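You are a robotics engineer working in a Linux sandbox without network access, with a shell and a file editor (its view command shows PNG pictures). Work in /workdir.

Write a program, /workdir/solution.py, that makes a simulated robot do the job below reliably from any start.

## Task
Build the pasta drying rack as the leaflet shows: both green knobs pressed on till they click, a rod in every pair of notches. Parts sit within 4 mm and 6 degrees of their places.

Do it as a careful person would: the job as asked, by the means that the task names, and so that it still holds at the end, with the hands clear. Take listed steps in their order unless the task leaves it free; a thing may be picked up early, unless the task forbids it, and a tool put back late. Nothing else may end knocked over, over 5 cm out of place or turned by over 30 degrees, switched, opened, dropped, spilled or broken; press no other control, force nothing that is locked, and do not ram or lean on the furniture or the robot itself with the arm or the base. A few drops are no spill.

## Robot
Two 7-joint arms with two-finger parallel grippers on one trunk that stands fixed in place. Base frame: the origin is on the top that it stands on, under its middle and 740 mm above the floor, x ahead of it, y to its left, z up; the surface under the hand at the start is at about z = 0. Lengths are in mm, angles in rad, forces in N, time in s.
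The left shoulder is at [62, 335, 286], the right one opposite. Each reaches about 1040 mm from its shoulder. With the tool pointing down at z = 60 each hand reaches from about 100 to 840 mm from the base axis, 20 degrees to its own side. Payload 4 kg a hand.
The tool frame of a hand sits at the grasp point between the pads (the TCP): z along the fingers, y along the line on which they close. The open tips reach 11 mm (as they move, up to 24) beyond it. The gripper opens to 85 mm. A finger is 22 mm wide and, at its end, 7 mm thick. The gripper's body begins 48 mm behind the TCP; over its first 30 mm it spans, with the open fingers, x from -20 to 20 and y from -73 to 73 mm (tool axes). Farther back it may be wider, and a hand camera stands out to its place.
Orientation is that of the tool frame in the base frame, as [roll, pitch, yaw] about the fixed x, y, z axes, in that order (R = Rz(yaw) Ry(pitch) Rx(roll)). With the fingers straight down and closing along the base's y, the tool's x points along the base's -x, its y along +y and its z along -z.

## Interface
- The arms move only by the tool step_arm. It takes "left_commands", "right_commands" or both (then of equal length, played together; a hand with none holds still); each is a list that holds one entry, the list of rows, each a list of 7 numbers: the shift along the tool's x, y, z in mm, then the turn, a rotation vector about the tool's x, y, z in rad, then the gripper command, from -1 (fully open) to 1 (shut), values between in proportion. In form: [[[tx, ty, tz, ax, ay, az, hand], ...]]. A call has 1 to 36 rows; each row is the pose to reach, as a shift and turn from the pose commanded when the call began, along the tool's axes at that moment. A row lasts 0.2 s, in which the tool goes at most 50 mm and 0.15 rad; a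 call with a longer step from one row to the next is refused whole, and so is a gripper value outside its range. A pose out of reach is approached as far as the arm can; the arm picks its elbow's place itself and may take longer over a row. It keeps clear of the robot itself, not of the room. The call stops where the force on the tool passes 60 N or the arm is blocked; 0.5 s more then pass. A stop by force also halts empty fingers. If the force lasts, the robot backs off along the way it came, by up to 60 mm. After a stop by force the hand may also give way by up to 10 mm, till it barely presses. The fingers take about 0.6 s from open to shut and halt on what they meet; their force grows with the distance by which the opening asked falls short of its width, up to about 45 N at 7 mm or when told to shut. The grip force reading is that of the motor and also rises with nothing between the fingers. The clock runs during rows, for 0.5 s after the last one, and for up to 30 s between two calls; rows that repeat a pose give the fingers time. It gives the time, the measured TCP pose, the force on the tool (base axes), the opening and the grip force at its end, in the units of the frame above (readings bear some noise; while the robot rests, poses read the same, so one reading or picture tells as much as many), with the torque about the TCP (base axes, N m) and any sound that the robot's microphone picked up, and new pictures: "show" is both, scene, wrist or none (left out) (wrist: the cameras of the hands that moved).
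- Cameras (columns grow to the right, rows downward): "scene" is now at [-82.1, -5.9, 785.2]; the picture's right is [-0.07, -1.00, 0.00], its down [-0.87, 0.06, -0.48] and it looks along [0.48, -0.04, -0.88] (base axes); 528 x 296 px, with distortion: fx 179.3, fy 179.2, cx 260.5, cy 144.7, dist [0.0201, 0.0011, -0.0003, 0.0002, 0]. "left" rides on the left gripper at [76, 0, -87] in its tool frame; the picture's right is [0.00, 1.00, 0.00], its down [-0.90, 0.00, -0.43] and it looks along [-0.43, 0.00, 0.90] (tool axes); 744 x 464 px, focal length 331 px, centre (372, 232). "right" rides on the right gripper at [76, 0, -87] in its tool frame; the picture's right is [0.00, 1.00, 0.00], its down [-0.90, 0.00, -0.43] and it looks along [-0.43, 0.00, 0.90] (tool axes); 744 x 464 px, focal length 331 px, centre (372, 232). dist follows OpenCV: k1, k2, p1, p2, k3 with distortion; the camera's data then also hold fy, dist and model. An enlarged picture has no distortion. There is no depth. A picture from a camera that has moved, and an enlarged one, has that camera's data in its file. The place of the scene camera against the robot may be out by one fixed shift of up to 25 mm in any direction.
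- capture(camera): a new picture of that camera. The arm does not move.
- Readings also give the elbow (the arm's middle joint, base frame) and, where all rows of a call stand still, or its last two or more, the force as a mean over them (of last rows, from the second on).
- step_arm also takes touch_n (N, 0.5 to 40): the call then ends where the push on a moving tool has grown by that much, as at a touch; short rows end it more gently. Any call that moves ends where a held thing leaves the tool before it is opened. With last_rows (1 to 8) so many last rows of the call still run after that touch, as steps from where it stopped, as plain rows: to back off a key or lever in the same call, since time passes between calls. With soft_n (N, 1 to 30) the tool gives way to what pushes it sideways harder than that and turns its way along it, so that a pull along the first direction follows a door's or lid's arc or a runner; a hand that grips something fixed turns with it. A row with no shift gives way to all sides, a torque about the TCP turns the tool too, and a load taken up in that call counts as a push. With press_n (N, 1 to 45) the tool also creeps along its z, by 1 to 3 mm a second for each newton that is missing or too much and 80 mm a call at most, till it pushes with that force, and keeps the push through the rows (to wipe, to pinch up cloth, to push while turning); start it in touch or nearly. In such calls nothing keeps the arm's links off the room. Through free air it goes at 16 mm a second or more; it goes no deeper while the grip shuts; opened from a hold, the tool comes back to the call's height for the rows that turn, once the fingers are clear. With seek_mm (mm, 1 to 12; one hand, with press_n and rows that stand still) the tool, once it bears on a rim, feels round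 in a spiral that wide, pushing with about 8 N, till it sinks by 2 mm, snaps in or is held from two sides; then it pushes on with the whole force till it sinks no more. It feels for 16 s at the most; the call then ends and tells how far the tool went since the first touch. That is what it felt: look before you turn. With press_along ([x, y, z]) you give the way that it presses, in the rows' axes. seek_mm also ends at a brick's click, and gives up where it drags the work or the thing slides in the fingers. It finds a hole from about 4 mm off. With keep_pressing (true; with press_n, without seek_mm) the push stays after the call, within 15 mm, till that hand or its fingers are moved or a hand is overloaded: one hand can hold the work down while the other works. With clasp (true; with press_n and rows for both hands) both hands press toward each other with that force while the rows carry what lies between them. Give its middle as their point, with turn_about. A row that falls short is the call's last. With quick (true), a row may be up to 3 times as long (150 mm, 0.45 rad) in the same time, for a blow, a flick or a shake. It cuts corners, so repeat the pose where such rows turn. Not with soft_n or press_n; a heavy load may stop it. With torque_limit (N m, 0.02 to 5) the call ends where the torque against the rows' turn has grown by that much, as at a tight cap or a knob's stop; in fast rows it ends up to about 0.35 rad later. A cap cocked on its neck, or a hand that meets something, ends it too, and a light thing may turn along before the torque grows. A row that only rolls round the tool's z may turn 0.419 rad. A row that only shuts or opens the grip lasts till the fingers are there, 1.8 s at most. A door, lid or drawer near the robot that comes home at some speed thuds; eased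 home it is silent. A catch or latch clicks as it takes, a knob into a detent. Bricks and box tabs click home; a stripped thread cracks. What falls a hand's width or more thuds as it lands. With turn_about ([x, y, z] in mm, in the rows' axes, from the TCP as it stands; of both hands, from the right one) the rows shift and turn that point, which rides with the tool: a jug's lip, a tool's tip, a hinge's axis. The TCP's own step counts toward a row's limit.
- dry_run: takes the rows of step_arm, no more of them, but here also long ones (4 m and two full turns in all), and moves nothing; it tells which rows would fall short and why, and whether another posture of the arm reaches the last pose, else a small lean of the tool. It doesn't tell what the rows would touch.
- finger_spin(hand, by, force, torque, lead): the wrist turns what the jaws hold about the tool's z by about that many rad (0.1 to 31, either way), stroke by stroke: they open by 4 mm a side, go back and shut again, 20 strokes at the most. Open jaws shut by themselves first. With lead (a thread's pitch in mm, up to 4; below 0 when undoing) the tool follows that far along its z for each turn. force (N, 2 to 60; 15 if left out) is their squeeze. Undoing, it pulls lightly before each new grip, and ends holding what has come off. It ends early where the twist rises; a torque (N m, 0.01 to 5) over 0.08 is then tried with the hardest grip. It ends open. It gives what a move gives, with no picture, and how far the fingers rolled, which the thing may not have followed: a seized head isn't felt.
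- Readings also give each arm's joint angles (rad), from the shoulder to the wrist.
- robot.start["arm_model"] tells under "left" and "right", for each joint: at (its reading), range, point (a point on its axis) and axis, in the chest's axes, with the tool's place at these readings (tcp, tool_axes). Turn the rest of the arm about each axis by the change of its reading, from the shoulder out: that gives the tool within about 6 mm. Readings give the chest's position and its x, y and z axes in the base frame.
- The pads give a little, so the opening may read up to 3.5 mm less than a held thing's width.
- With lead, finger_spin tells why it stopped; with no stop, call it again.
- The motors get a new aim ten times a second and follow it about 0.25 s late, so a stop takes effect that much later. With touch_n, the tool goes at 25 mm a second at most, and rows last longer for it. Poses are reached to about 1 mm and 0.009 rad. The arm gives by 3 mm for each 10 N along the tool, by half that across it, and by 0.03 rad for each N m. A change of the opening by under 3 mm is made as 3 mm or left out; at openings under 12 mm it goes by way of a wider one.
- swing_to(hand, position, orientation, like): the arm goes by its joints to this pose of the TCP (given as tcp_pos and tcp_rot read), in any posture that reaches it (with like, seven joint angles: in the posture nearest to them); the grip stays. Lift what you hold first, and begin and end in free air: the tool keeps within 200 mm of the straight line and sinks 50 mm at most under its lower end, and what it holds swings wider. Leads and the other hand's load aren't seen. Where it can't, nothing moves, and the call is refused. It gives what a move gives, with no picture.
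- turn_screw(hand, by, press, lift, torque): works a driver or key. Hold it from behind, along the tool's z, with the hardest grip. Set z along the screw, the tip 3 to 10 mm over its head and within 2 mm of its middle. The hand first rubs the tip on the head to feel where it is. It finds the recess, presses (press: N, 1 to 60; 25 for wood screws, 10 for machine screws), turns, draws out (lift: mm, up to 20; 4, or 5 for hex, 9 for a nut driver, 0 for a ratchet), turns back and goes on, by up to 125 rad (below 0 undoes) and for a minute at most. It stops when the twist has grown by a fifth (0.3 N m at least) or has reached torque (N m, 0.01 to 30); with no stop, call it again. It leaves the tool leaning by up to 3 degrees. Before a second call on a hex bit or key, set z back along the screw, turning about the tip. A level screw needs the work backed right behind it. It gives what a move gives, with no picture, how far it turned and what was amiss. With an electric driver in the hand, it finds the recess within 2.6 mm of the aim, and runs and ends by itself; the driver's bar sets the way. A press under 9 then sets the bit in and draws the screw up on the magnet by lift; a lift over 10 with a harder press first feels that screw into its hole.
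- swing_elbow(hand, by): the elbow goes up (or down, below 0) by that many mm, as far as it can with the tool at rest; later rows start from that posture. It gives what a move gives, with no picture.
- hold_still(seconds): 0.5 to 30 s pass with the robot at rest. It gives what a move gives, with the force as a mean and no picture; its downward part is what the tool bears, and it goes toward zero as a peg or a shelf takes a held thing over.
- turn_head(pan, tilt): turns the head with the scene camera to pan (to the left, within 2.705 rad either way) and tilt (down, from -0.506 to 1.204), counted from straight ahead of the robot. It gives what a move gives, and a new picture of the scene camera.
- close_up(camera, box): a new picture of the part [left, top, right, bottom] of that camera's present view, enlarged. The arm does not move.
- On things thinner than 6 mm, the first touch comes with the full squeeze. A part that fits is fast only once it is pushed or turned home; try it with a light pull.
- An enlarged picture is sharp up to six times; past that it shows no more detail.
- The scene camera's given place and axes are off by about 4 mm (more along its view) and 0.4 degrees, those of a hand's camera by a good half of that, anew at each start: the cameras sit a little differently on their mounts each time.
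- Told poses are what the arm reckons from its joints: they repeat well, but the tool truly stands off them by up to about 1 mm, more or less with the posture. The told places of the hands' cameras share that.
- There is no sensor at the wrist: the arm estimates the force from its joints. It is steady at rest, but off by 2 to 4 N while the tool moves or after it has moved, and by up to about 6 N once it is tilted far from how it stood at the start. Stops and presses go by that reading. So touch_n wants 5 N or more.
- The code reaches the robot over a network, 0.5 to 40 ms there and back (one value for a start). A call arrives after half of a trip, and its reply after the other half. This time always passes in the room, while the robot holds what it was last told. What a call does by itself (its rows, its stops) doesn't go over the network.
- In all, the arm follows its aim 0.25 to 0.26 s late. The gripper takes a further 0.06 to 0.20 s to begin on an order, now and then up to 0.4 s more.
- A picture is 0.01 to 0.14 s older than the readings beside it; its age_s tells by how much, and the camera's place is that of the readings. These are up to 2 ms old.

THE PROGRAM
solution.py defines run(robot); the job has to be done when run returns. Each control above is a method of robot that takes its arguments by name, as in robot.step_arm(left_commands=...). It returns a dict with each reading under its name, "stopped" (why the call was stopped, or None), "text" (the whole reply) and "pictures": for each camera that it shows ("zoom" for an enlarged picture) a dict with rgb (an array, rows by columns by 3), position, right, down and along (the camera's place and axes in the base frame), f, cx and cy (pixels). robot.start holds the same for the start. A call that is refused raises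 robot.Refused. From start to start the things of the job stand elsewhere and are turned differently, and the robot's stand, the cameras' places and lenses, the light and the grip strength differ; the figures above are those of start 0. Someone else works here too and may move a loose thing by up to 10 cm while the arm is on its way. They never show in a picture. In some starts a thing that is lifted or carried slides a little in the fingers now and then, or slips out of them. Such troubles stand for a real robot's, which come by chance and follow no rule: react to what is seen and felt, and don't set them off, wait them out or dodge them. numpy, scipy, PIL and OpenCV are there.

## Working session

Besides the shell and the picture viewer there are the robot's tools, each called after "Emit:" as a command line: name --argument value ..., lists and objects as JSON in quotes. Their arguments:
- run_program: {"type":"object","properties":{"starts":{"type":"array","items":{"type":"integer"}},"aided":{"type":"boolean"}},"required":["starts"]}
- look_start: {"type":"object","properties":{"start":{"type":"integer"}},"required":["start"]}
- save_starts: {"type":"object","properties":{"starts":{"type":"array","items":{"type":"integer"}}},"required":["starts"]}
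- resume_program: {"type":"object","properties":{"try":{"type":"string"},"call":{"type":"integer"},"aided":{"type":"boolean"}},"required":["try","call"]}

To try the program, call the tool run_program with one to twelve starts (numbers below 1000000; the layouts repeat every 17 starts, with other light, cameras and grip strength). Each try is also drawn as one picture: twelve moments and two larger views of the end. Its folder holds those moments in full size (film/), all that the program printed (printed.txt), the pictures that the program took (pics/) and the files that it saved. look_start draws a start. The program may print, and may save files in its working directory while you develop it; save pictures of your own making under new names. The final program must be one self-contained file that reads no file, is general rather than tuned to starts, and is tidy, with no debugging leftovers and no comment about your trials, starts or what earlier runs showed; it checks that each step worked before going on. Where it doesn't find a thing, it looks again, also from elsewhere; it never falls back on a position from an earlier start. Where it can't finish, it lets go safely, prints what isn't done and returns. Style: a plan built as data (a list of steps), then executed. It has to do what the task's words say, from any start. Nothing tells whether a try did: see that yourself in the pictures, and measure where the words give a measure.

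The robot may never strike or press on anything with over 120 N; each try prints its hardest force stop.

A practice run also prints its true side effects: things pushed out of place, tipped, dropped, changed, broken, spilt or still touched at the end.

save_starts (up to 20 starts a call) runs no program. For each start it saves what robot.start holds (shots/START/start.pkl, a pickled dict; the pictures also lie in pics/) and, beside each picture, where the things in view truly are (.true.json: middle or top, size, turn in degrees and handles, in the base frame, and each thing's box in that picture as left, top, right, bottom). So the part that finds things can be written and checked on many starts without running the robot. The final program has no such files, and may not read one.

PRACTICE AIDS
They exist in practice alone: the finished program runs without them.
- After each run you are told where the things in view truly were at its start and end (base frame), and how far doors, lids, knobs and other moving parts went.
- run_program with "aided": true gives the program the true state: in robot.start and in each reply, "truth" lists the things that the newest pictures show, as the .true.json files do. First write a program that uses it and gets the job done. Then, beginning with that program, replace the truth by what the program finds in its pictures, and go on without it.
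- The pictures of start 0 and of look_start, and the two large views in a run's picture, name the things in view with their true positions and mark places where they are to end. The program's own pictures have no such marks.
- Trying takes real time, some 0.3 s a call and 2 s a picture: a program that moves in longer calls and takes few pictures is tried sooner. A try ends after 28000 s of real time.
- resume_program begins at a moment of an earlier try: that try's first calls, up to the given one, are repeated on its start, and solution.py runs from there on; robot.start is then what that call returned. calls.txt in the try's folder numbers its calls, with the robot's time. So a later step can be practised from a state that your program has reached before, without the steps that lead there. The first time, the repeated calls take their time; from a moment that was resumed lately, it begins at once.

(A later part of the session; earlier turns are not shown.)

```bash
cd /workdir && cat src/j_builder.py src/z_run.py
```

```text
# ----------------------------------------------------------------------------
# Choosing how to take a part and where to put it
# ----------------------------------------------------------------------------

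HOVER = 95.0


def displaced(tool, offset):
    """The tool pose moved level toward its camera's side, aside and up."""
    aside = unit(tool[:3, 1] * [1, 1, 0])
    return shift(*np.dot(offset, [np.cross(Z, aside), aside, Z])) @ tool


def way_in(tool, kind, aside):
    """The tool's path to a grasp: a look from aside, the way in along the fingers, and the lift."""
    inward = [tool @ shift(z=-back) for back in np.linspace(HOVER, 0, 5)]
    return [tool @ shift(0, aside, -HOVER - 10), *inward, shift(z=HANDLING[kind].lift) @ tool]


def lesser_rests(hand):
    """Ways to let go of the held part however it hangs in the fingers, those that let it fall least first."""
    def fall(tool):
        part = Thing(hand.held.kind, tool @ hand.grip)
        return part.middle[2] - min(part.bottom, lowest(carried(tool[None], hand_spheres(hand.width)))[0])

    tools = sorted((TOOL_DOWN @ spin(Y, lean) for lean in np.linspace(-0.9, 0.9, 13)), key=fall)
    return [(pose(turn=(tool @ hand.grip)[:3, :3]), None) for tool in tools]


@dataclass
class Choice:
    """A way to take a thing: the tool's path, the posture at its start, and the rest if it is only to be set down."""
    cost: float
    hand: Hand
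    thing: Thing
    grasp: Grasp
    path: np.ndarray = None
    joints: np.ndarray = None
    rest: tuple = None


def feasible(choices, most=None):
    """The choices that can be carried out (or the first so many of them), the cheapest first."""
    return sorted(itertools.islice((choice for choice in choices if np.isfinite(choice.cost)), most), key=lambda choice: choice.cost)


class Planner(Workshop):
    """Finds grasps and places that the hands can reach without touching anything."""

    def __init__(self, robot):
        super().__init__(robot)
        self.setbacks = 0

    def cheapest(self, cost):
        """The index of the least cost. After setbacks chance has a say, so that the same thing isn't tried again."""
        cost = cost + self.setbacks * self.random.uniform(0, 1, len(cost))
        return int(cost.argmin()), float(cost.min())

    def first_to_take(self, kind):
        """The loose parts of a kind; only those that lie on the rack, if any do, as they may be in the way."""
        parts = self.loose(kind)
        return [part for part in parts if clearance(carried(part.pose[None], part_spheres(part.shape)), self.built.values()) < 3] or parts

    def way_to_take(self, hand, thing, grasp):
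        """The best way for this hand to take the thing by this grasp."""
        tools = [thing.pose @ twin @ grasp.tool for twin in HANDLING[thing.kind].symmetries]
        paths = np.array([way_in(tool, thing.kind, aside) for tool in tools for aside in (-50, 50)
                          if tool[2, 2] < -0.5 and abs(tool[2, 1]) < 0.55])
        if not len(paths):
            return Choice(np.inf, hand, thing, grasp)
        cost, joints = self.rate(hand, paths, grasp.opening, [thing], min(thing.bottom, BOARD_TOP))
        best, least = self.cheapest(cost)
        return Choice(least + grasp.cost, hand, thing, grasp, paths[best], joints[best])

    def way_to_fit(self, hand, step, part, grasp, grip):
        """The best way to bring a part, so gripped, to its seat: cost, the part's turn there, path and first posture."""
        handling, goal = HANDLING[step.kind], step.goal(self.built)
        ways = [(rank, twin, [far, handling.near_look, (0, 0, handling.entry), (0, 0, 0)])
                for rank, far in enumerate(handling.far_looks) for twin in handling.symmetries if twin[2, 2] > 0]
        paths = np.array([[displaced(goal @ twin @ inverse(grip), offset) for offset in offsets] for _, twin, offsets in ways])
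        cost, joints = self.rate(hand, paths, grasp.release, [part], 0)
        room = clearance(carried(paths[:, 0] @ grip, part_spheres(part.shape)), self.obstacles(part), self.stands)
        best, least = self.cheapest(np.where(room > 3, cost + 2 * ramp(-room, -20, 0) + [way[0] for way in ways], np.inf))
        return least, ways[best][1], paths[best], joints[best]

    def free_spots(self, near):
        """Places of bare table, away from everything, the best first."""
        spots = np.array([(x, y, 20.0, 0.0) for x in range(120, 500, 35) for y in range(-630, 631, 35)])
        bare = self.bareness(spots)
        room = clearance(spots[:, None], self.things, self.stands)
        worth = 250 * bare + 3 * np.minimum(room, 110) - 0.25 * np.linalg.norm(spots[:, :2] - near[:2], axis=1)
        worth[(room < 45) | (bare < -0.3)] = -np.inf
        chosen = []
        while len(chosen) < 16 and np.isfinite(worth.max()):
            chosen.append(spots[worth.argmax(), :2])
            worth[np.linalg.norm(spots[:, :2] - chosen[-1], axis=1) < 60] = -np.inf
        return chosen

    def way_to_set_down(self, hand, part, grasp, grip, rest, spots):
        """The best way to set a part, so gripped, down to rest: cost, its pose there and the posture above."""
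        turn, next_grasp = rest
        twin = min(HANDLING[part.kind].symmetries, key=lambda twin: np.round((turn @ twin @ inverse(grip))[2, 2], 4))
        tool = turn @ twin @ inverse(grip)
        if tool[2, 2] > -0.55 or abs(tool[2, 1]) > 0.25 or not spots:
            return np.inf, None, None
        places = np.array([Rest(part.kind, turn).placed(*spot, 0, k * np.pi / 6) for spot in spots for k in range(12)])
        raised = max(1.5 - lowest(carried(places[:1] @ twin @ inverse(grip), hand_spheres(grasp.width)))[0], 0)
        tools = shift(z=raised) @ places @ twin @ inverse(grip)
        cost, joints = self.rate(hand, np.stack([shift(z=60) @ tools, tools, tools @ shift(z=-60)], axis=1), grasp.release, [part], -5)
        if next_grasp:
            onward = np.array([way_in(place @ next_grasp.tool, part.kind, 0) for place in places])
            cost += np.min([self.rate(taker, onward, next_grasp.opening, [part], -5)[0] for taker in self.hands], axis=0)
            cost += raised / 4 if raised < 14 else np.inf
        spheres = carried(places, part_spheres(part.shape))
        cost += 3 * (1 - self.bareness(spheres).min(axis=1)) + np.linspace(0, 2, len(cost))
        best, least = self.cheapest(np.where(clearance(spheres, self.obstacles(part), self.stands) > 35, cost, np.inf))
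        return least, shift(z=raised) @ places[best] @ twin, joints[best]

    def takes(self, things, grasps):
        return feasible(self.way_to_take(*way) for way in itertools.product(self.hands, things, grasps))

    def choose(self, step, things):
        """The best way to take one of the things to its seat or, if there is none, to a better place on the table."""
        handling = HANDLING[step.kind]
        fitting = {(hand, grasp): self.way_to_fit(hand, step, things[0], grasp, inverse(grasp.tool))[0]
                   for hand in self.hands for grasp in handling.grasps}
        if not np.isfinite(min(fitting.values())):
            raise Trouble(f"the seat of {step.name} can't be reached")
        choices = feasible(replace(take, cost=take.cost + fitting[take.hand, take.grasp]) for take in self.takes(things, handling.grasps))
        takes = [] if choices else self.takes(things, handling.grasps + handling.shifts)
        spots = self.free_spots(takes[0].thing.middle) if takes else []
        for rest in handling.rests:
            costs = (self.way_to_set_down(take.hand, take.thing, take.grasp, inverse(take.grasp.tool), rest, spots)[0] for take in takes)
            choices = choices or feasible((replace(take, cost=take.cost + cost, rest=rest) for take, cost in zip(takes, costs)), 4)
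        if not choices:
            raise Trouble(f"no {step.kind} can be taken")
        DEBUG('choice', choices[0])
        return choices[0]


# ----------------------------------------------------------------------------
# Picking up, turning over and putting in place
# ----------------------------------------------------------------------------

NUDGES = [(0, 0), (0, 0), (0, 0), (1, 0), (-1, 0), (0, 1), (0, -1)]
MATE_SLACK = {"base": [3, 3, 0.4, 0.001, 0.001, 0.02], "post": [0.7, 0.7, 0.7, 0.02, 0.02, 0.03],
              "arm": [3, 3, 0.7, 0.015, 0.02, 0.04]}


class Builder(Planner):
    """Carries out steps of the plan."""

    def __init__(self, robot):
        super().__init__(robot)
        self.clicked = set()

    def is_done(self, step):
        if step.name not in self.built:
            self.clicked.discard(step.name)
        return step.name in (self.clicked if step.clicks else self.built)

    def examine(self, choice):
        """Looks at a thing from the two places above it and corrects its pose."""
        hand, thing, views = choice.hand, choice.thing, []
        self.park(self.other(hand))
        hand.opening = choice.grasp.opening
        for k in (0, 1):
            self.travel(hand, choice.path[k], None if k else choice.joints, list(choice.path[k + 1:]))
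            views += self.look(hand, *([] if thing.is_long else [thing.middle]), margin=30)
        starts = [(1.0, thing)]
        for rest in (rest for rest in RESTS if rest.kind == thing.kind):
            turned = (Thing(thing.kind, rest.placed(*thing.middle[:2], thing.bottom, thing.heading + h)) for h in rest.headings)
            starts += [(rest.odds, start) for start in turned if start.is_lying == thing.is_lying]
        results = []
        for odds, start in starts:
            result = fit_resting(start, views, self.around(thing), span=18)
            results.append((odds * result.evidence, result))
            if result.good and result.support > 0.93:
                break
        result = max(results, key=lambda item: item[0])[1]
        DEBUG('fit', 'examine ' + thing.kind, result, thing, views, self.around(thing))
        if not result.good:
            self.doubted.append(thing)
            raise Trouble(f"the {thing.kind} isn't where it was")
        thing.pose = result.pose

    def approach(self, step, things):
        """Chooses one of the things and brings a hand over it."""
        if not things:
            raise Trouble(f"no {step.kind} is seen")
        for _ in range(3):
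            choice = self.choose(step, things)
            self.examine(choice)
            again = self.way_to_take(choice.hand, choice.thing, choice.grasp)
            if np.isfinite(again.cost):
                self.travel(choice.hand, again.path[1], again.joints, list(again.path[2:]))
                return replace(again, rest=choice.rest)
        raise Trouble(f"the {step.kind} can't be reached")

    def seize(self, choice):
        """Goes down to the thing, shuts the fingers on it and sees how it sits in them."""
        hand, part, tool = choice.hand, choice.thing, choice.path[-2]
        hand.move(tool @ shift(z=-42), speed=25)
        if hand.go(tool, touch_n=9):
            if gap(hand.pose, tool)[0] > 5:
                raise Trouble("the fingers met something")
            hand.go(shift(z=1.5) @ hand.aim)
        hand.set_opening(0)
        hand.held, hand.grasp = part, choice.grasp
        hand.grip = shift(*(inverse(hand.pose) @ tool)[:3, 3] * [1, 0, 1]) @ inverse(choice.grasp.tool)
        try:
            if not -4 < hand.width - choice.grasp.width < 3:
                raise Trouble(f"the {part.kind} wasn't caught")
            self.measure_grip(hand, self.look(hand, *([] if part.is_long else [part.middle])))
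        except Trouble:
            self.let_go(hand)
            raise

    def check_hold(self, hand):
        """Raises if the part has left the fingers."""
        if hand.held and hand.width < 4:
            self.things.remove(hand.held)
            hand.held = None
            raise Trouble("the part has slipped out")

    def measure_grip(self, hand, views):
        """Corrects where the part sits in the fingers: it may have slid or swivelled between the pads."""
        self.check_hold(hand)
        part, tool = hand.held, views[0].tool
        part.pose, pads = tool @ hand.grip, tool @ shift(z=12)
        roll = 0.004 if part.is_long else 0.03
        swivels = [spin(Y, angle) for angle in (0, -0.13, 0.13, -0.28, 0.28, -0.45, 0.45, -0.65, 0.65)]
        swivels += [] if part.is_long else [spin(X, -0.15), spin(X, 0.15)]
        fits = [fit_sliding(part, views, [3, 0.7, 3, roll, 0.04, 0.006], 5, frame=pads, span=12)]
        for drop, swivel in itertools.product((0, 12), swivels):
            if strongest(fits).good and strongest(fits).support > 0.88:
                break
            start = Thing(part.kind, shift(z=-drop) @ pads @ swivel @ inverse(pads) @ part.pose)
            fits.append(fit_sliding(start, views, [6, 0.7, 6, roll, 0.08, 0.006], 9, frame=pads, span=60))
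        result = strongest(fits)
        DEBUG('fit', f'held {part.kind} ({len(fits)})', result, part, views, [], tool)
        if not result.good:
            raise Trouble(f"the {part.kind} isn't seen in the fingers")
        part.pose, hand.grip = result.pose, inverse(tool) @ result.pose
        for view in views:
            view.load = [Thing(part.kind, part.pose)]

    def measure_mates(self, step, views):
        for mate in (self.built[name] for name in step.mates):
            result = fit(mate.shape, mate.pose, views, MATE_SLACK[mate.kind], 6, self.around(mate), mate.pose)
            DEBUG('fit', 'mate ' + mate.kind, result, mate, views, self.around(mate))
            if result.good:
                mate.pose = result.pose
            elif result.length > 20:
                raise Trouble(f"the {mate.kind} isn't where it was")

    def sight(self, hand, step):
        """Brings the part over its seat, seeing both on the way. Returns its pose in the seat, or None if it has slid."""
        handling, grip, views = HANDLING[step.kind], hand.grip, []
        cost, twin, path, joints = self.way_to_fit(hand, step, hand.held, hand.grasp, grip)
        if not np.isfinite(cost):
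            raise Trouble("the seat can't be reached with this grip")
        for k in (0, 1):
            spot = path[k] @ grip @ inverse(hand.grip)
            self.travel(hand, spot, None if k else joints, list(path[k + 1:]))
            mouth = min(step.mouths(self.built), key=lambda point: np.linalg.norm(point - apply(spot, (60, 0, 40))))
            seen = self.look(hand, [mouth, mouth - 10 * Z], apply(hand.pose @ hand.grip, handling.marks), margin=18)
            self.measure_grip(hand, seen)
            views += seen
            distance, angle = gap(grip, hand.grip)
            if distance > 10 or angle > 0.1:
                return None
        self.measure_mates(step, views)
        return step.goal(self.built) @ twin

    def align(self, hand, place):
        """Brings the held part to a pose, correcting the tool's position till the readings agree."""
        hand.move(place @ inverse(hand.grip), speed=20, rest=1)
        for _ in range(3):
            error = (place - hand.pose @ hand.grip)[:2, 3]
            if np.abs(error).max() < 0.55:
                break
            hand.move(shift(*error) @ hand.aim, rest=1)

    def insert(self, hand, step):
        """Lowers the held part onto its mates, looking and trying again till it is home."""
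        handling = HANDLING[step.kind]
        for nudge in NUDGES:
            seat = self.sight(hand, step)
            if seat is None:
                continue
            seat = shift(*np.multiply(nudge, 0.8 * handling.play)) @ seat
            hand.move(shift(z=handling.near_look[2]) @ seat @ inverse(hand.grip), speed=25)
            self.align(hand, shift(z=handling.entry + 4) @ seat)
            above = hand.aim
            hand.go(shift(z=(handling.drop or -3) - handling.entry - 4) @ above, touch_n=handling.push)
            self.check_hold(hand)
            short = (hand.pose @ hand.grip - seat)[2, 3]
            DEBUG('insert', step, hand, seat, short)
            if short < handling.drop + min(handling.entry / 2, 6):
                return
            hand.move(shift(z=8) @ above, speed=12)
        raise Trouble(f"the {step.kind} doesn't go in")

    def press_home(self, hand, step):
        """Presses down, harder each time, till a click is heard."""
        for force in (18, 24, 32):
            if not hand.clicked:
                hand.press(force)
        if hand.clicked:
            self.clicked.add(step.name)

    def let_go(self, hand):
        """Opens the fingers and draws them back along themselves."""
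        if hand.held:
            hand.held.pose, hand.held = hand.pose @ hand.grip, None
        hand.set_opening(hand.grasp.release)
        hand.move(hand.aim @ shift(z=-60), speed=15)

    def set_down(self, hand, rests):
        """Sets the held part down on the bare table, in the first of these ways that can be reached."""
        part, spots = hand.held, self.free_spots(hand.pose[:3, 3])
        self.park(self.other(hand))
        for rest in rests:
            cost, place, joints = self.way_to_set_down(hand, part, hand.grasp, hand.grip, rest, spots)
            if np.isfinite(cost):
                break
        else:
            raise Trouble("there is no place to set the part down")
        self.travel(hand, shift(z=60) @ place @ inverse(hand.grip), joints, [place @ inverse(hand.grip)])
        with suppress(Trouble):
            self.measure_grip(hand, self.look(hand, apply(hand.pose @ hand.grip, HANDLING[part.kind].marks), margin=18))
        DEBUG('setdown', hand, place)
        if hand.held is None:
            raise Trouble("the part has slipped out")
        hand.go(shift(z=30) @ place @ inverse(hand.grip), speed=20)
        hand.go(shift(z=-34) @ hand.aim, touch_n=6)
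        self.check_hold(hand)
        self.let_go(hand)
        part.pose = shift(z=-Thing(part.kind, place).bottom) @ place

    def put_away(self, hand):
        """Frees a hand of what it holds, in the best way that is left."""
        if hand.held:
            self.set_down(hand, HANDLING[hand.held.kind].rests + lesser_rests(hand))

    def confirm(self, hand, step, part):
        """Looks whether the part that was let go sits in its place; if it is off, it counts as loose."""
        hand.go(hand.aim @ shift(z=-25))
        self.built.pop(step.name, None)
        views = self.look(hand, *([] if part.is_long else [part.middle]), margin=20)
        if not self.inspect(step, part, views, self.around(part), 0.65):
            raise Trouble(f"{step.name} isn't seen in its place")

    def carry_out(self, step):
        """One go at a step. It may only leave a part lying better for the next go."""
        for hand in self.hands:
            self.put_away(hand)
        in_place = self.built.get(step.name)
        choice = self.approach(step, [in_place] if in_place else self.first_to_take(step.kind))
        hand, part = choice.hand, choice.thing
        self.seize(choice)
        hand.clicked = False
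        if not in_place:
            hand.move(choice.path[-1] @ inverse(choice.path[-2]) @ hand.aim, speed=14)
            if choice.rest:
                self.set_down(hand, [choice.rest])
                return
            self.insert(hand, step)
        if step.clicks:
            self.press_home(hand, step)
        self.let_go(hand)
        self.confirm(hand, step, part)

    def back_off(self):
        """After a setback: takes the hands away from whatever they are at, and sets down what they hold."""
        for hand in self.hands:
            hand.wait()
            hand.aim = hand.pose
            with suppress(Trouble):
                self.check_hold(hand)
            if hand.pose[2, 3] < 360:
                hand.go(shift(z=60) @ hand.aim if hand.held else hand.aim @ shift(z=-60), touch_n=15)
            with suppress(Trouble):
                self.put_away(hand)

    def leave(self):
        """Ends with the hands empty and clear. A part for which no place is found is lowered till it rests on something."""
        self.back_off()
        for hand in self.hands:
            with suppress(Trouble):
                if hand.held:
                    hand.go(shift(z=-hand.pose[2, 3]) @ hand.aim, touch_n=6)
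                    self.let_go(hand)
                self.park(hand)
# ----------------------------------------------------------------------------
# The job
# ----------------------------------------------------------------------------

MOST_GOES, MOST_SURVEYS = 8, 16


def work(builder):
    """Carries out the plan. Everything is surveyed at first, after each setback, and at the end as a check."""
    goes, tuned = dict.fromkeys((step.name for step in PLAN), 0), False
    for _ in range(MOST_SURVEYS):
        try:
            builder.survey()
            if not tuned:
                builder.tune_cameras()
                tuned = True
            if all(map(builder.is_done, PLAN)):
                return
            for step in itertools.filterfalse(builder.is_done, PLAN):
                while not builder.is_done(step):
                    if goes[step.name] == MOST_GOES:
                        return
                    goes[step.name] += 1
                    DEBUG('step', step, builder)
                    builder.carry_out(step)
                builder.setbacks = 0
        except Trouble as trouble:
            print(f"Setback: {trouble}.")
            DEBUG('trouble', trouble, builder)
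            builder.setbacks += 1
            builder.back_off()


def run(robot):
    builder = Builder(robot)
    work(builder)
    builder.leave()
    left = [step.name for step in PLAN if not builder.is_done(step)]
    print("Not done: " + ", ".join(left) + "." if left else "The rack is built.")
```

```bash
cd /workdir && ls dev && cat dev/build.py dev/offlib.py dev/lib.py dev/sub.py dev/drops.py dev/lg.sh
```

```text
base.py
build.py
cache_0.pkl
cache_1.pkl
cache_10.pkl
cache_11.pkl
cache_12.pkl
cache_13.pkl
cache_14.pkl
cache_15.pkl
cache_16.pkl
cache_2.pkl
cache_3.pkl
cache_4.pkl
cache_5.pkl
cache_6.pkl
cache_7.pkl
cache_8.pkl
cache_9.pkl
colours.py
debug.py
drops.py
exp1.py
exp2.py
exp3.py
exp4.py
exp5.py
exp6.py
exp7.py
exp8.py
exp_common.py
k1.py
k2.py
k3.py
lg.sh
lib.py
mc.sh
meas.pkl
meas.py
mont.py
off1.out
off1.py
off2.py
off3.py
offlib.py
picsat.py
r1.py
r2.py
r3.py
sim.py
sim2.py
sim3.py
sub.py
t1.py
t2.py
t3.py
t4.py
t5.py
t6.py
t7.py
t8.py
t9.py
import glob,sys,re
parts=[open(f).read().strip('\n') for f in sorted(glob.glob('/workdir/src/[a-z]_*.py'))]
s='\n\n\n'.join(parts)+'\n'
if 'final' in sys.argv: s=''.join(l for l in s.splitlines(True) if not l.lstrip().startswith('DEBUG('))
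else: s+='\n\n'+open('/workdir/dev/debug.py').read()+''.join(open(a).read() for a in sys.argv[1:])
compile(s,'solution.py','exec'); open('/workdir/solution.py','w').write(s); print(len(s.splitlines()),'lines')
# offline: survey -> things, cached
exec(open('/workdir/dev/lib.py').read())
def DEBUG(*a): pass
class Mock:
    Refused=RuntimeError
def builder_for(n,cache=True):
    d=glob.glob(f'/workdir/runs/01[567]_start{n}')[0]
    out,start=pickle.load(open(d+'/survey.pkl','rb'))
    r=Mock(); r.start=pickle.load(open(f'/workdir/shots/{n}/start.pkl','rb'))
    b=Builder(r)
    H={h.name:h for h in b.hands}
    for name,p,w,tb,q,oq in out: b.views.append(View(p,w,H[name].camera))
    f=f'/workdir/dev/cache_{n}.pkl'
    if cache and os.path.exists(f):
        things,cams=pickle.load(open(f,'rb'))
        b.things=[Thing(k,p) for k,p in things]; b.built={'base':[t for t in b.things if t.kind=='base'][0]}
        for h,c in zip(b.hands,cams): h.camera.correction=c
    else:
        assert b.find_base(); b.find_fixtures(); b.find_rack(); b.find_loose()
        pickle.dump(([(t.kind,t.pose) for t in b.things],[h.camera.correction for h in b.hands]),open(f,'wb'))
    return b
def why(b,hand,paths,opening,ignored):
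    for p in paths:
        sp=carried(p,hand_spheres(opening)); r={t.kind+str(t.middle.round()):clearance(sp,[t]).round(1).tolist() for t in b.obstacles(*ignored) if clearance(sp,[t]).min()<14}
        print('    room',r,'stands',clearance(sp,[],b.stands).min().round(),'low',lowest(sp).min().round(1),'slack',[hand.arm.solve(p,np.zeros(len(p)))[1].round(2).tolist()],b.postures(hand,p[None])[1])
def advance(b,k):
    for step in PLAN[:k]:
        t=min(b.loose(step.kind),key=lambda t:-t.pose[2,2]); t.pose=step.goal(b.built); b.built[step.name]=t
def from_state(run,name):
    s=pickle.load(open(f'/workdir/runs/{run}/{name}','rb')); n=int(run.split('start')[1])%17
    r=Mock(); r.start=pickle.load(open(f'/workdir/shots/{n}/start.pkl','rb')); r.start.update(s['readings'])
    b=Builder(r); b.things=[Thing(k,p) for k,p in s['things']]; b.built={k:b.things[i] for k,i in s['built'].items()}
    for h,(t,c) in zip(b.hands,s['cams']): h.camera.table,h.camera.correction=t,c
    for h,hs in zip(b.hands,s.get('hands',[])):
        h.opening=hs['opening']
        if hs['held'] is not None: h.held,h.grip,h.grasp=b.things[hs['held']],hs['grip'],Grasp(**hs['grasp']) if isinstance(hs['grasp'],dict) else None
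    return b
def put(h,T,q):
    j,ok=h.arm.polish(T[None],np.array([q]),rounds=20); assert ok[0]
    h.readings[h.name+'_joint angles']=j[0].tolist(); h.readings[h.name+'_tcp_pos']=T[:3,3].tolist(); h.readings[h.name+'_tcp_rot']=Rotation.from_matrix(T[:3,:3]).as_euler('xyz').tolist(); h.aim=T
def rpy(p,a): return pose(p,Rotation.from_euler('xyz',a,degrees=True).as_matrix())
def room_parts(b,hand,joints):
    other, things = b.other(hand), b.obstacles(hand.held)
    tools, points, _ = hand.arm.forward(joints)
    load, links = carried(tools, b.load(hand)), link_spheres(points)
    out={'stands':clearance(load,[],b.stands),'low':lowest(load)-8,'linkstand':clearance(links,[],np.r_[TRUNK,stand_spheres(other)])}
    for t in things:
        for nm,sp in (('load',load),('link',links)):
            c=clearance(sp,[t])
            if c.min()<30: out[nm+' '+t.kind+str(t.middle.round())]=c
    for k,v in out.items(): print('     ',k,v.round(0))
    print('      room',b.room(hand,joints).round(0))
def run_views(run,n0,n1,b):
    """non-zoom hand views between picture numbers"""
    d=f'/workdir/runs/{run}'; vs=[]
    for f in sorted(glob.glob(d+'/pics/*.json')):
        n,name=os.path.basename(f)[:-5].split('_')
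        if name in HANDS and n0<=int(n)<=n1: vs.append(View(loadpic(f[:-5]+'.png'),24.5,b.hands[HANDS.index(name)].camera))
    return vs
from picsat import pics_between
def views_at(run,t0,t1,b):
    return [View(loadpic(f),24.5,b.hands[HANDS.index(f.split('_')[-1][:-4])].camera) for f in pics_between(run,t0,t1)]
def set_bare(b): b.bare=cv2.erode(cv2.blur(Overview(b.views).slice("table", 0), (5, 5)), np.ones((25, 25)))
_bf=builder_for
def builder_for(n,cache=True):
    b=_bf(n,cache); set_bare(b); return b
def last_state(run,t):
    fs=sorted(glob.glob(f'/workdir/runs/{run}/state_*.pkl')); return [os.path.basename(f) for f in fs if int(f[-8:-4])<=t][-1]
def state(run,t):
    b=from_state(run,last_state(run,t))
    n=int(run.split('start')[1])%17; b.bare=_bf(n).views and None
    o=_bf(n); set_bare(o); b.bare=o.bare
    return b
def explain(b,thing,step=None):
    print('THING',thing.kind,show(thing.pose),'middle',thing.middle.round(1))
    H=HANDLING[thing.kind]
    for gi,g in enumerate(H.grasps+H.shifts):
        tools=[thing.pose@tw@g.tool for tw in H.symmetries]
        paths=np.array([way_in(t,thing.kind,a) for t in tools for a in (-50,50) if t[2,2]<-0.5 and abs(t[2,1])<0.55])
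        if not len(paths): continue
        sp=carried(paths.reshape(-1,4,4),hand_spheres(g.opening))
        rooms={t.kind+str(t.middle.round().astype(int)):clearance(sp,[t]).reshape(len(paths),-1) for t in b.obstacles(thing)}
        rooms['stands']=clearance(sp,[],b.stands).reshape(len(paths),-1)
        rooms['floor']=lowest(sp).reshape(len(paths),-1)-min(thing.bottom,BOARD_TOP)-0.3
        room=np.min([r.min(axis=1) for r in rooms.values()],axis=0); k=room.argmax()
        who=min(rooms,key=lambda n:rooms[n][k].min())
        reach=[float(b.postures(h,paths[room>0.5])[1].min().round(1)) if (room>0.5).any() else None for h in b.hands]
        fitc=[round(b.way_to_fit(h,step,thing,g,inverse(g.tool))[0],1) for h in b.hands] if step and g in H.grasps else ''
        print(f'  {gi:2d} {np.round(g.point,1)} d{g.depth:.1f} lean {g.lean:.2f} n {len(paths)} room {room[k]:.1f} {who} at {rooms[who][k].argmin()} reach {reach} fit {fitc}')
import glob, pickle, time, sys, json, os
for _f in sorted(glob.glob('/workdir/src/[a-y]_*.py')): exec(compile(open(_f).read(),_f,'exec'))
np.set_printoptions(precision=3,suppress=True,linewidth=200)
sys.path.insert(0,'/workdir/dev')
from mont import mont
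def overlay(view,things,others=(),gain=1.0):
    im=np.clip(view.image[:,:,::-1]*gain,0,255).astype('u1').copy()
    for t in things:
      for tr in trace(view,t.shape,t.pose,[o for o in others if o is not t]):
        for p,o in zip(tr.pixels,tr.outline): cv2.circle(im,(int(p[0]*16),int(p[1]*16)),14,(0,255,0) if o else (255,255,0),-1,shift=4)
    return im
def show(T): return f'{np.round(T[:3,3],2)} rpy{np.round(np.degrees(Rotation.from_matrix(T[:3,:3]).as_euler("xyz")),2)}'
def showfit(f): return f'{show(f.pose)} sup {f.support:.2f} ev {f.evidence:.0f} fill {f.fill:.2f} len {f.length:.0f} spread {f.spread}'
def loadpic(path):
    p=json.load(open(path[:-4]+'.json')); p['rgb']=cv2.imread(path)[:,:,::-1].copy(); return p
def survey_views(n):
    d=glob.glob(f'/workdir/runs/01[567]_start{n}')[0]
    out,start=pickle.load(open(d+'/survey.pkl','rb')); vs=[]; cams={}
    for name,p,w,tb,q,oq in out:
        v=View(p,w,cams.setdefault(name,Camera(tb))); v.name=name; vs.append(v)
    return vs,[cams['left'],cams['right']]
KIND={'marble rack base':'base','rack post':'post','notched arm':'arm','tie bar':'bar','drying rod':'rod','green knob':'knob','drying rack leaflet':'leaflet'}
def truth(n):
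    return [(KIND[t['name']],np.array(t['centre']),t.get('yaw'),t.get('tilt')) for t in json.load(open(f'/workdir/shots/{n}/pics/000_scene.true.json'))['things'] if t['name'] in KIND]
def DEBUG(*a): pass
_PICS={}
def record(run,n):
    """name, kind, prior pose, fitted pose, views, others of a debug record."""
    d=f'/workdir/runs/{run}'
    if run not in _PICS: _PICS[run]=[(f[:-5]+'.png',json.load(open(f))) for f in sorted(glob.glob(d+'/pics/*.json')) if 'true' not in f]
    name,kind,p0,p1,slim,others=pickle.load(open(f'{d}/o{n:03d}.pkl','rb')); views=[]
    for s in slim:
        if 'file' in s: f=s['file']
        else: f=[f for f,j in _PICS[run] if np.allclose(j['position'],s['told'][:3,3],atol=0.01) and abs(j['f']-s['focal'])<0.01 and abs(j['cx']-0.5-s['centre'][0])<0.01 and abs(j['cy']-0.5-s['centre'][1])<0.01 and np.allclose(j['right'],s['told'][:3,0],atol=2e-4)][0]
        v=View(loadpic(f),s.get('width',24.5),Camera(*s['source'])); v.table=s['table']; v.load=[Thing(k,p) for k,p in s['load']]; v.file=f; views.append(v)
    return name,kind,p0,p1,views,[Thing(k,p) for k,p in others]
def sub(path,old,new):
    path='/workdir/'+path; s=open(path).read(); assert s.count(old)==1,(path,old,s.count(old)); open(path,'w').write(s.replace(old,new))
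def between(path,start,end,new):
    path='/workdir/'+path; s=open(path).read(); a=s.index(start); b=s.index(end,a) if end else len(s); open(path,'w').write(s[:a]+new+s[b:])


# practice only: opens the fingers on purpose while carrying
_D={'plan':None,'t0':None,'step':None}
_seize=Builder.seize; _carry=Builder.carry_out; _play=Hand.play; _insert=Builder.insert
def _carry_out(self,step):
    if _D['plan'] is None:
        seed=int(abs(sum(self.hands[0].readings['arm_model']['left']['at'])+sum(self.hands[1].readings['arm_model']['right']['at']))*1e4+self.hands[0].camera.table.sum()*1e5); r=np.random.default_rng(seed)
        names=[s.name for s in PLAN]
        _D['plan']={names[i]:r.uniform(0.5,_DROP[1]) for i in r.choice(_DROP[2],_DROP[0],replace=False)}
        _log('DROP plan',_D['plan'])
    _D['step']=step.name; _D['t0']=None
    try: return _carry(self,step)
    finally: _D['t0']=None
def _insert2(self,hand,step):
    _D['t0']=_D['plan'].get(step.name)
    try: return _insert(self,hand,step)
    finally: _D['t0']=None
def _play2(self,rows,aim,**options):
    if self.held and _D['t0'] is not None and not options:
        if len(rows)*0.2>_D['t0']:
            k=int(_D['t0']/0.2); _D['t0']=None; del _D['plan'][_D['step']]
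            rows=[list(r) for r in rows[:k+3]]; rows+=[list(rows[-1]) for _ in range(k+3-len(rows))]
            for r in rows[k:]: r[6]=1-2*(self.width+8)/85
            _play(self,rows,None); self.aim=self.pose; _log('DROPPED',_D['step'],_show(self.pose))
            _play(self,[self.row(self.aim)]*4,self.aim)
            return 'left the tool'
        _D['t0']-=len(rows)*0.2
    return _play(self,rows,aim,**options)
Builder.carry_out=_carry_out; Builder.insert=_insert2; Hand.play=_play2
_DROP=[3,4.5,list(range(13))]
_CUT[:]=[12,2600]
#!/bin/bash
# lg.sh run from to : log lines between robot times
awk -v a=${2:-0} -v b=${3:-99999} '{t=substr($0,2,6)+0; if(t>=a&&t<=b) print}' /workdir/runs/$1/log.txt | grep -v " sight \| again \|fit leaflet\|] things" | sed -e 's/ \+/ /g' -e 's/\[ /[/g' -e 's/ \]/]/g' -e 's/stopped in row . (\(left\|right\) hand): the force on the tool changed by as much as was asked.*/touch/' -e 's/spread \[[^]]*\]//' | cut -c1-${4:-230}
```

```bash
cd /workdir && cat dev/debug.py 2>/dev/null | head -220; cat dev/off1.py
```

```text
import pickle,time,traceback
np.set_printoptions(precision=2,suppress=True,linewidth=220)
_S={'t':0,'n':0,'log':open('log.txt','w'),'trouble':[],'b':None}
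def _log(*a): print(f"[{_S['t']:6.1f}]",*a,file=_S['log'],flush=True)
def _show(T): return f'{np.round(T[:3,3],1)} rpy{np.round(np.degrees(Rotation.from_matrix(T[:3,:3]).as_euler("xyz")),1)}'
def _fit(f): return 'NONE' if f.pose is None else f'{_show(f.pose)} sup {f.support:.2f} fill {f.fill:.2f} found {f.found:.0f} miss {f.missed:.0f} len {f.length:.0f}'
def _overlay(view,thing,others):
    im=np.clip(view.image[:,:,::-1],0,255).astype('u1').copy()
    for tr in trace(view,thing.shape,thing.pose,others):
        for p,o in zip(tr.pixels,tr.outline): cv2.circle(im,(int(p[0]*16),int(p[1]*16)),16,(0,255,0) if o else (255,255,0),-1,shift=4)
    return im
def _slim(v):
    d=dict(v.__dict__); d['image']=None; d['gripper']=None; d['source']=(v.source.table,v.source.correction); d['load']=[(t.kind,t.pose) for t in v.load]; return d
def _dump(b):
    hands=[dict(opening=h.opening,held=b.things.index(h.held) if h.held in b.things else None,grip=h.grip,grasp=dict(h.grasp.__dict__) if h.held else None) for h in b.hands]
    pickle.dump(dict(t=_S['t'],hands=hands,things=[(t.kind,t.pose) for t in b.things],built={k:b.things.index(v) for k,v in b.built.items() if v in b.things},cams=[(h.camera.table,h.camera.correction) for h in b.hands],readings={k:v for k,v in b.hands[0].readings.items() if k!='pictures'}),open(f'state_{int(_S["t"]):04d}.pkl','wb'))
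def DEBUG(tag,*a):
    if tag=='reply':
        h,r=a; _S['t']=r['time']
        extra=[l[:260] for l in r['text'].split('\n') if l and not l.startswith(('left_','right_','time','chest','head','left joints','right joints','stops so far'))]
        if extra: _log('   reply',h.name,_show(h.pose),'w',h.width,'F',h.force,extra)
    elif tag=='view': a[0].width=a[1]
    elif tag=='fit':
        name,f=a[:2]; s=''
        if len(a)>2:
            th,views,others=a[2:5]; _S['n']+=1; n=_S['n']
            s=f'#{n} moved {_show(inverse(th.pose)@f.pose)} spread {f.spread[:3] if f.spread is not None else None}'
            if len(a)>5: s+=' grip '+_show(inverse(a[5])@f.pose)
            ims=[_overlay(v,Thing(th.kind,f.pose),others) for v in views[:6]] or [np.zeros((8,8,3),'u1')]
            if len(ims)>1:
                ims=[cv2.resize(i,(744,464)) for i in ims]; ims+=[ims[0]*0]*(len(ims)%2); ims=[np.vstack([np.hstack(ims[i:i+2]) for i in range(0,len(ims),2)])]
            cv2.imwrite(f'o{n:03d}.jpg',ims[0],[1,85])
            pickle.dump((name,th.kind,th.pose,f.pose,[_slim(v) for v in views],[(o.kind,o.pose) for o in others]),open(f'o{n:03d}.pkl','wb'))
        _log('  fit',name,_fit(f),s)
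    elif tag=='sight': _log('  sight',a[0].kind,_fit(a[1]))
    elif tag=='things': _log('things',[(t.kind,t.middle.round().astype(int).tolist()) for t in a[0].things],'missing',a[0].missing(),'built',list(a[0].built))
    elif tag=='cameras':
        b=a[0].built['base']; _log('cameras',[np.r_[h.camera.correction[:3,3],turn_of(h.camera.correction)*1000].round(1).tolist() for h in a[0].hands],_show(b.pose),[round(judge(b.shape,b.pose,[v],a[0].around(b)).support,2) for v in a[1][len(a[0].views):]])
    elif tag=='route':
        if len(a[1])>2: _log('   route',a[0].name,a[0].arm.forward(a[1])[0][:,:3,3].round().tolist())
    elif tag=='choice':
        c=a[0]; _log(f'  choice {c.hand.name} cost {c.cost:.1f} thing {c.thing.middle.round()} grasp {c.grasp.point} lean {c.grasp.lean} tool {_show(c.path[-2])} setdown {c.rest is not None} q {c.joints}')
    elif tag=='insert':
        step,h,seat,short=a; _log(f'  insert {step.name} short {short:.1f} rel {_show(inverse(seat)@h.pose@h.grip)} F {h.force}')
    elif tag=='setdown': _log('  setdown',_show(a[1]))
    elif tag=='step':
        _log('STEP',a[0].name,f'cpu {time.process_time():.0f}'); _dump(a[1])
    elif tag=='trouble':
        _log('TROUBLE',repr(a[0]),[f'{f.name}:{f.lineno}' for f in traceback.extract_tb(a[0].__traceback__)][1:]); _S['trouble'].append(a[0]); _dump(a[1])
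        if len(_S['trouble'])>=_CUT[0] or _S['t']>_CUT[1]: raise _Cut
    else: _log(tag,*a)
class _Cut(Exception): pass
_CUT=[7,1700]
_run=run
def run(robot):
    try: _run(robot)
    except _Cut: print('cut off')
    except Exception: _log(traceback.format_exc()); raise
    _log('END cpu',time.process_time())
exec(open('/workdir/dev/offlib.py').read())
if __name__=='__main__':
  for n in map(int,sys.argv[1:]):
    t0=time.time(); b=builder_for(n); print('layout',n,'missing',b.missing(),'base',show(b.built['base'].pose),f'{time.time()-t0:.0f}s')
    for step in PLAN:
      for rep in range(4):
        t0=time.time()
        try: c=b.choose(step,b.loose(step.kind))
        except Trouble as e: print('  ',step.name,'TROUBLE',e,[t.middle.round() for t in b.loose(step.kind)]); b.loose(step.kind)[0].pose=step.goal(b.built); b.built[step.name]=b.loose(step.kind)[0]; break
        print(f'   {step.name:8s} {c.hand.name:5s} cost {c.cost:4.1f} at {c.thing.middle.round()} grasp {c.grasp.point} d{c.grasp.depth} lean {c.grasp.lean} roll {c.path[0][2,1]:.2f} {time.time()-t0:.1f}s', 'SETDOWN' if c.rest is not None else '')
        if c.rest is None:
            c.thing.pose=step.goal(b.built); b.built[step.name]=c.thing; break
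        cost,place,j=b.way_to_set_down(c.hand,c.thing,c.grasp,inverse(c.grasp.tool),c.rest,b.free_spots(c.thing.middle))
        print('        ->',show(place)); c.thing.pose=shift(z=-Thing(c.thing.kind,place).bottom)@place
```

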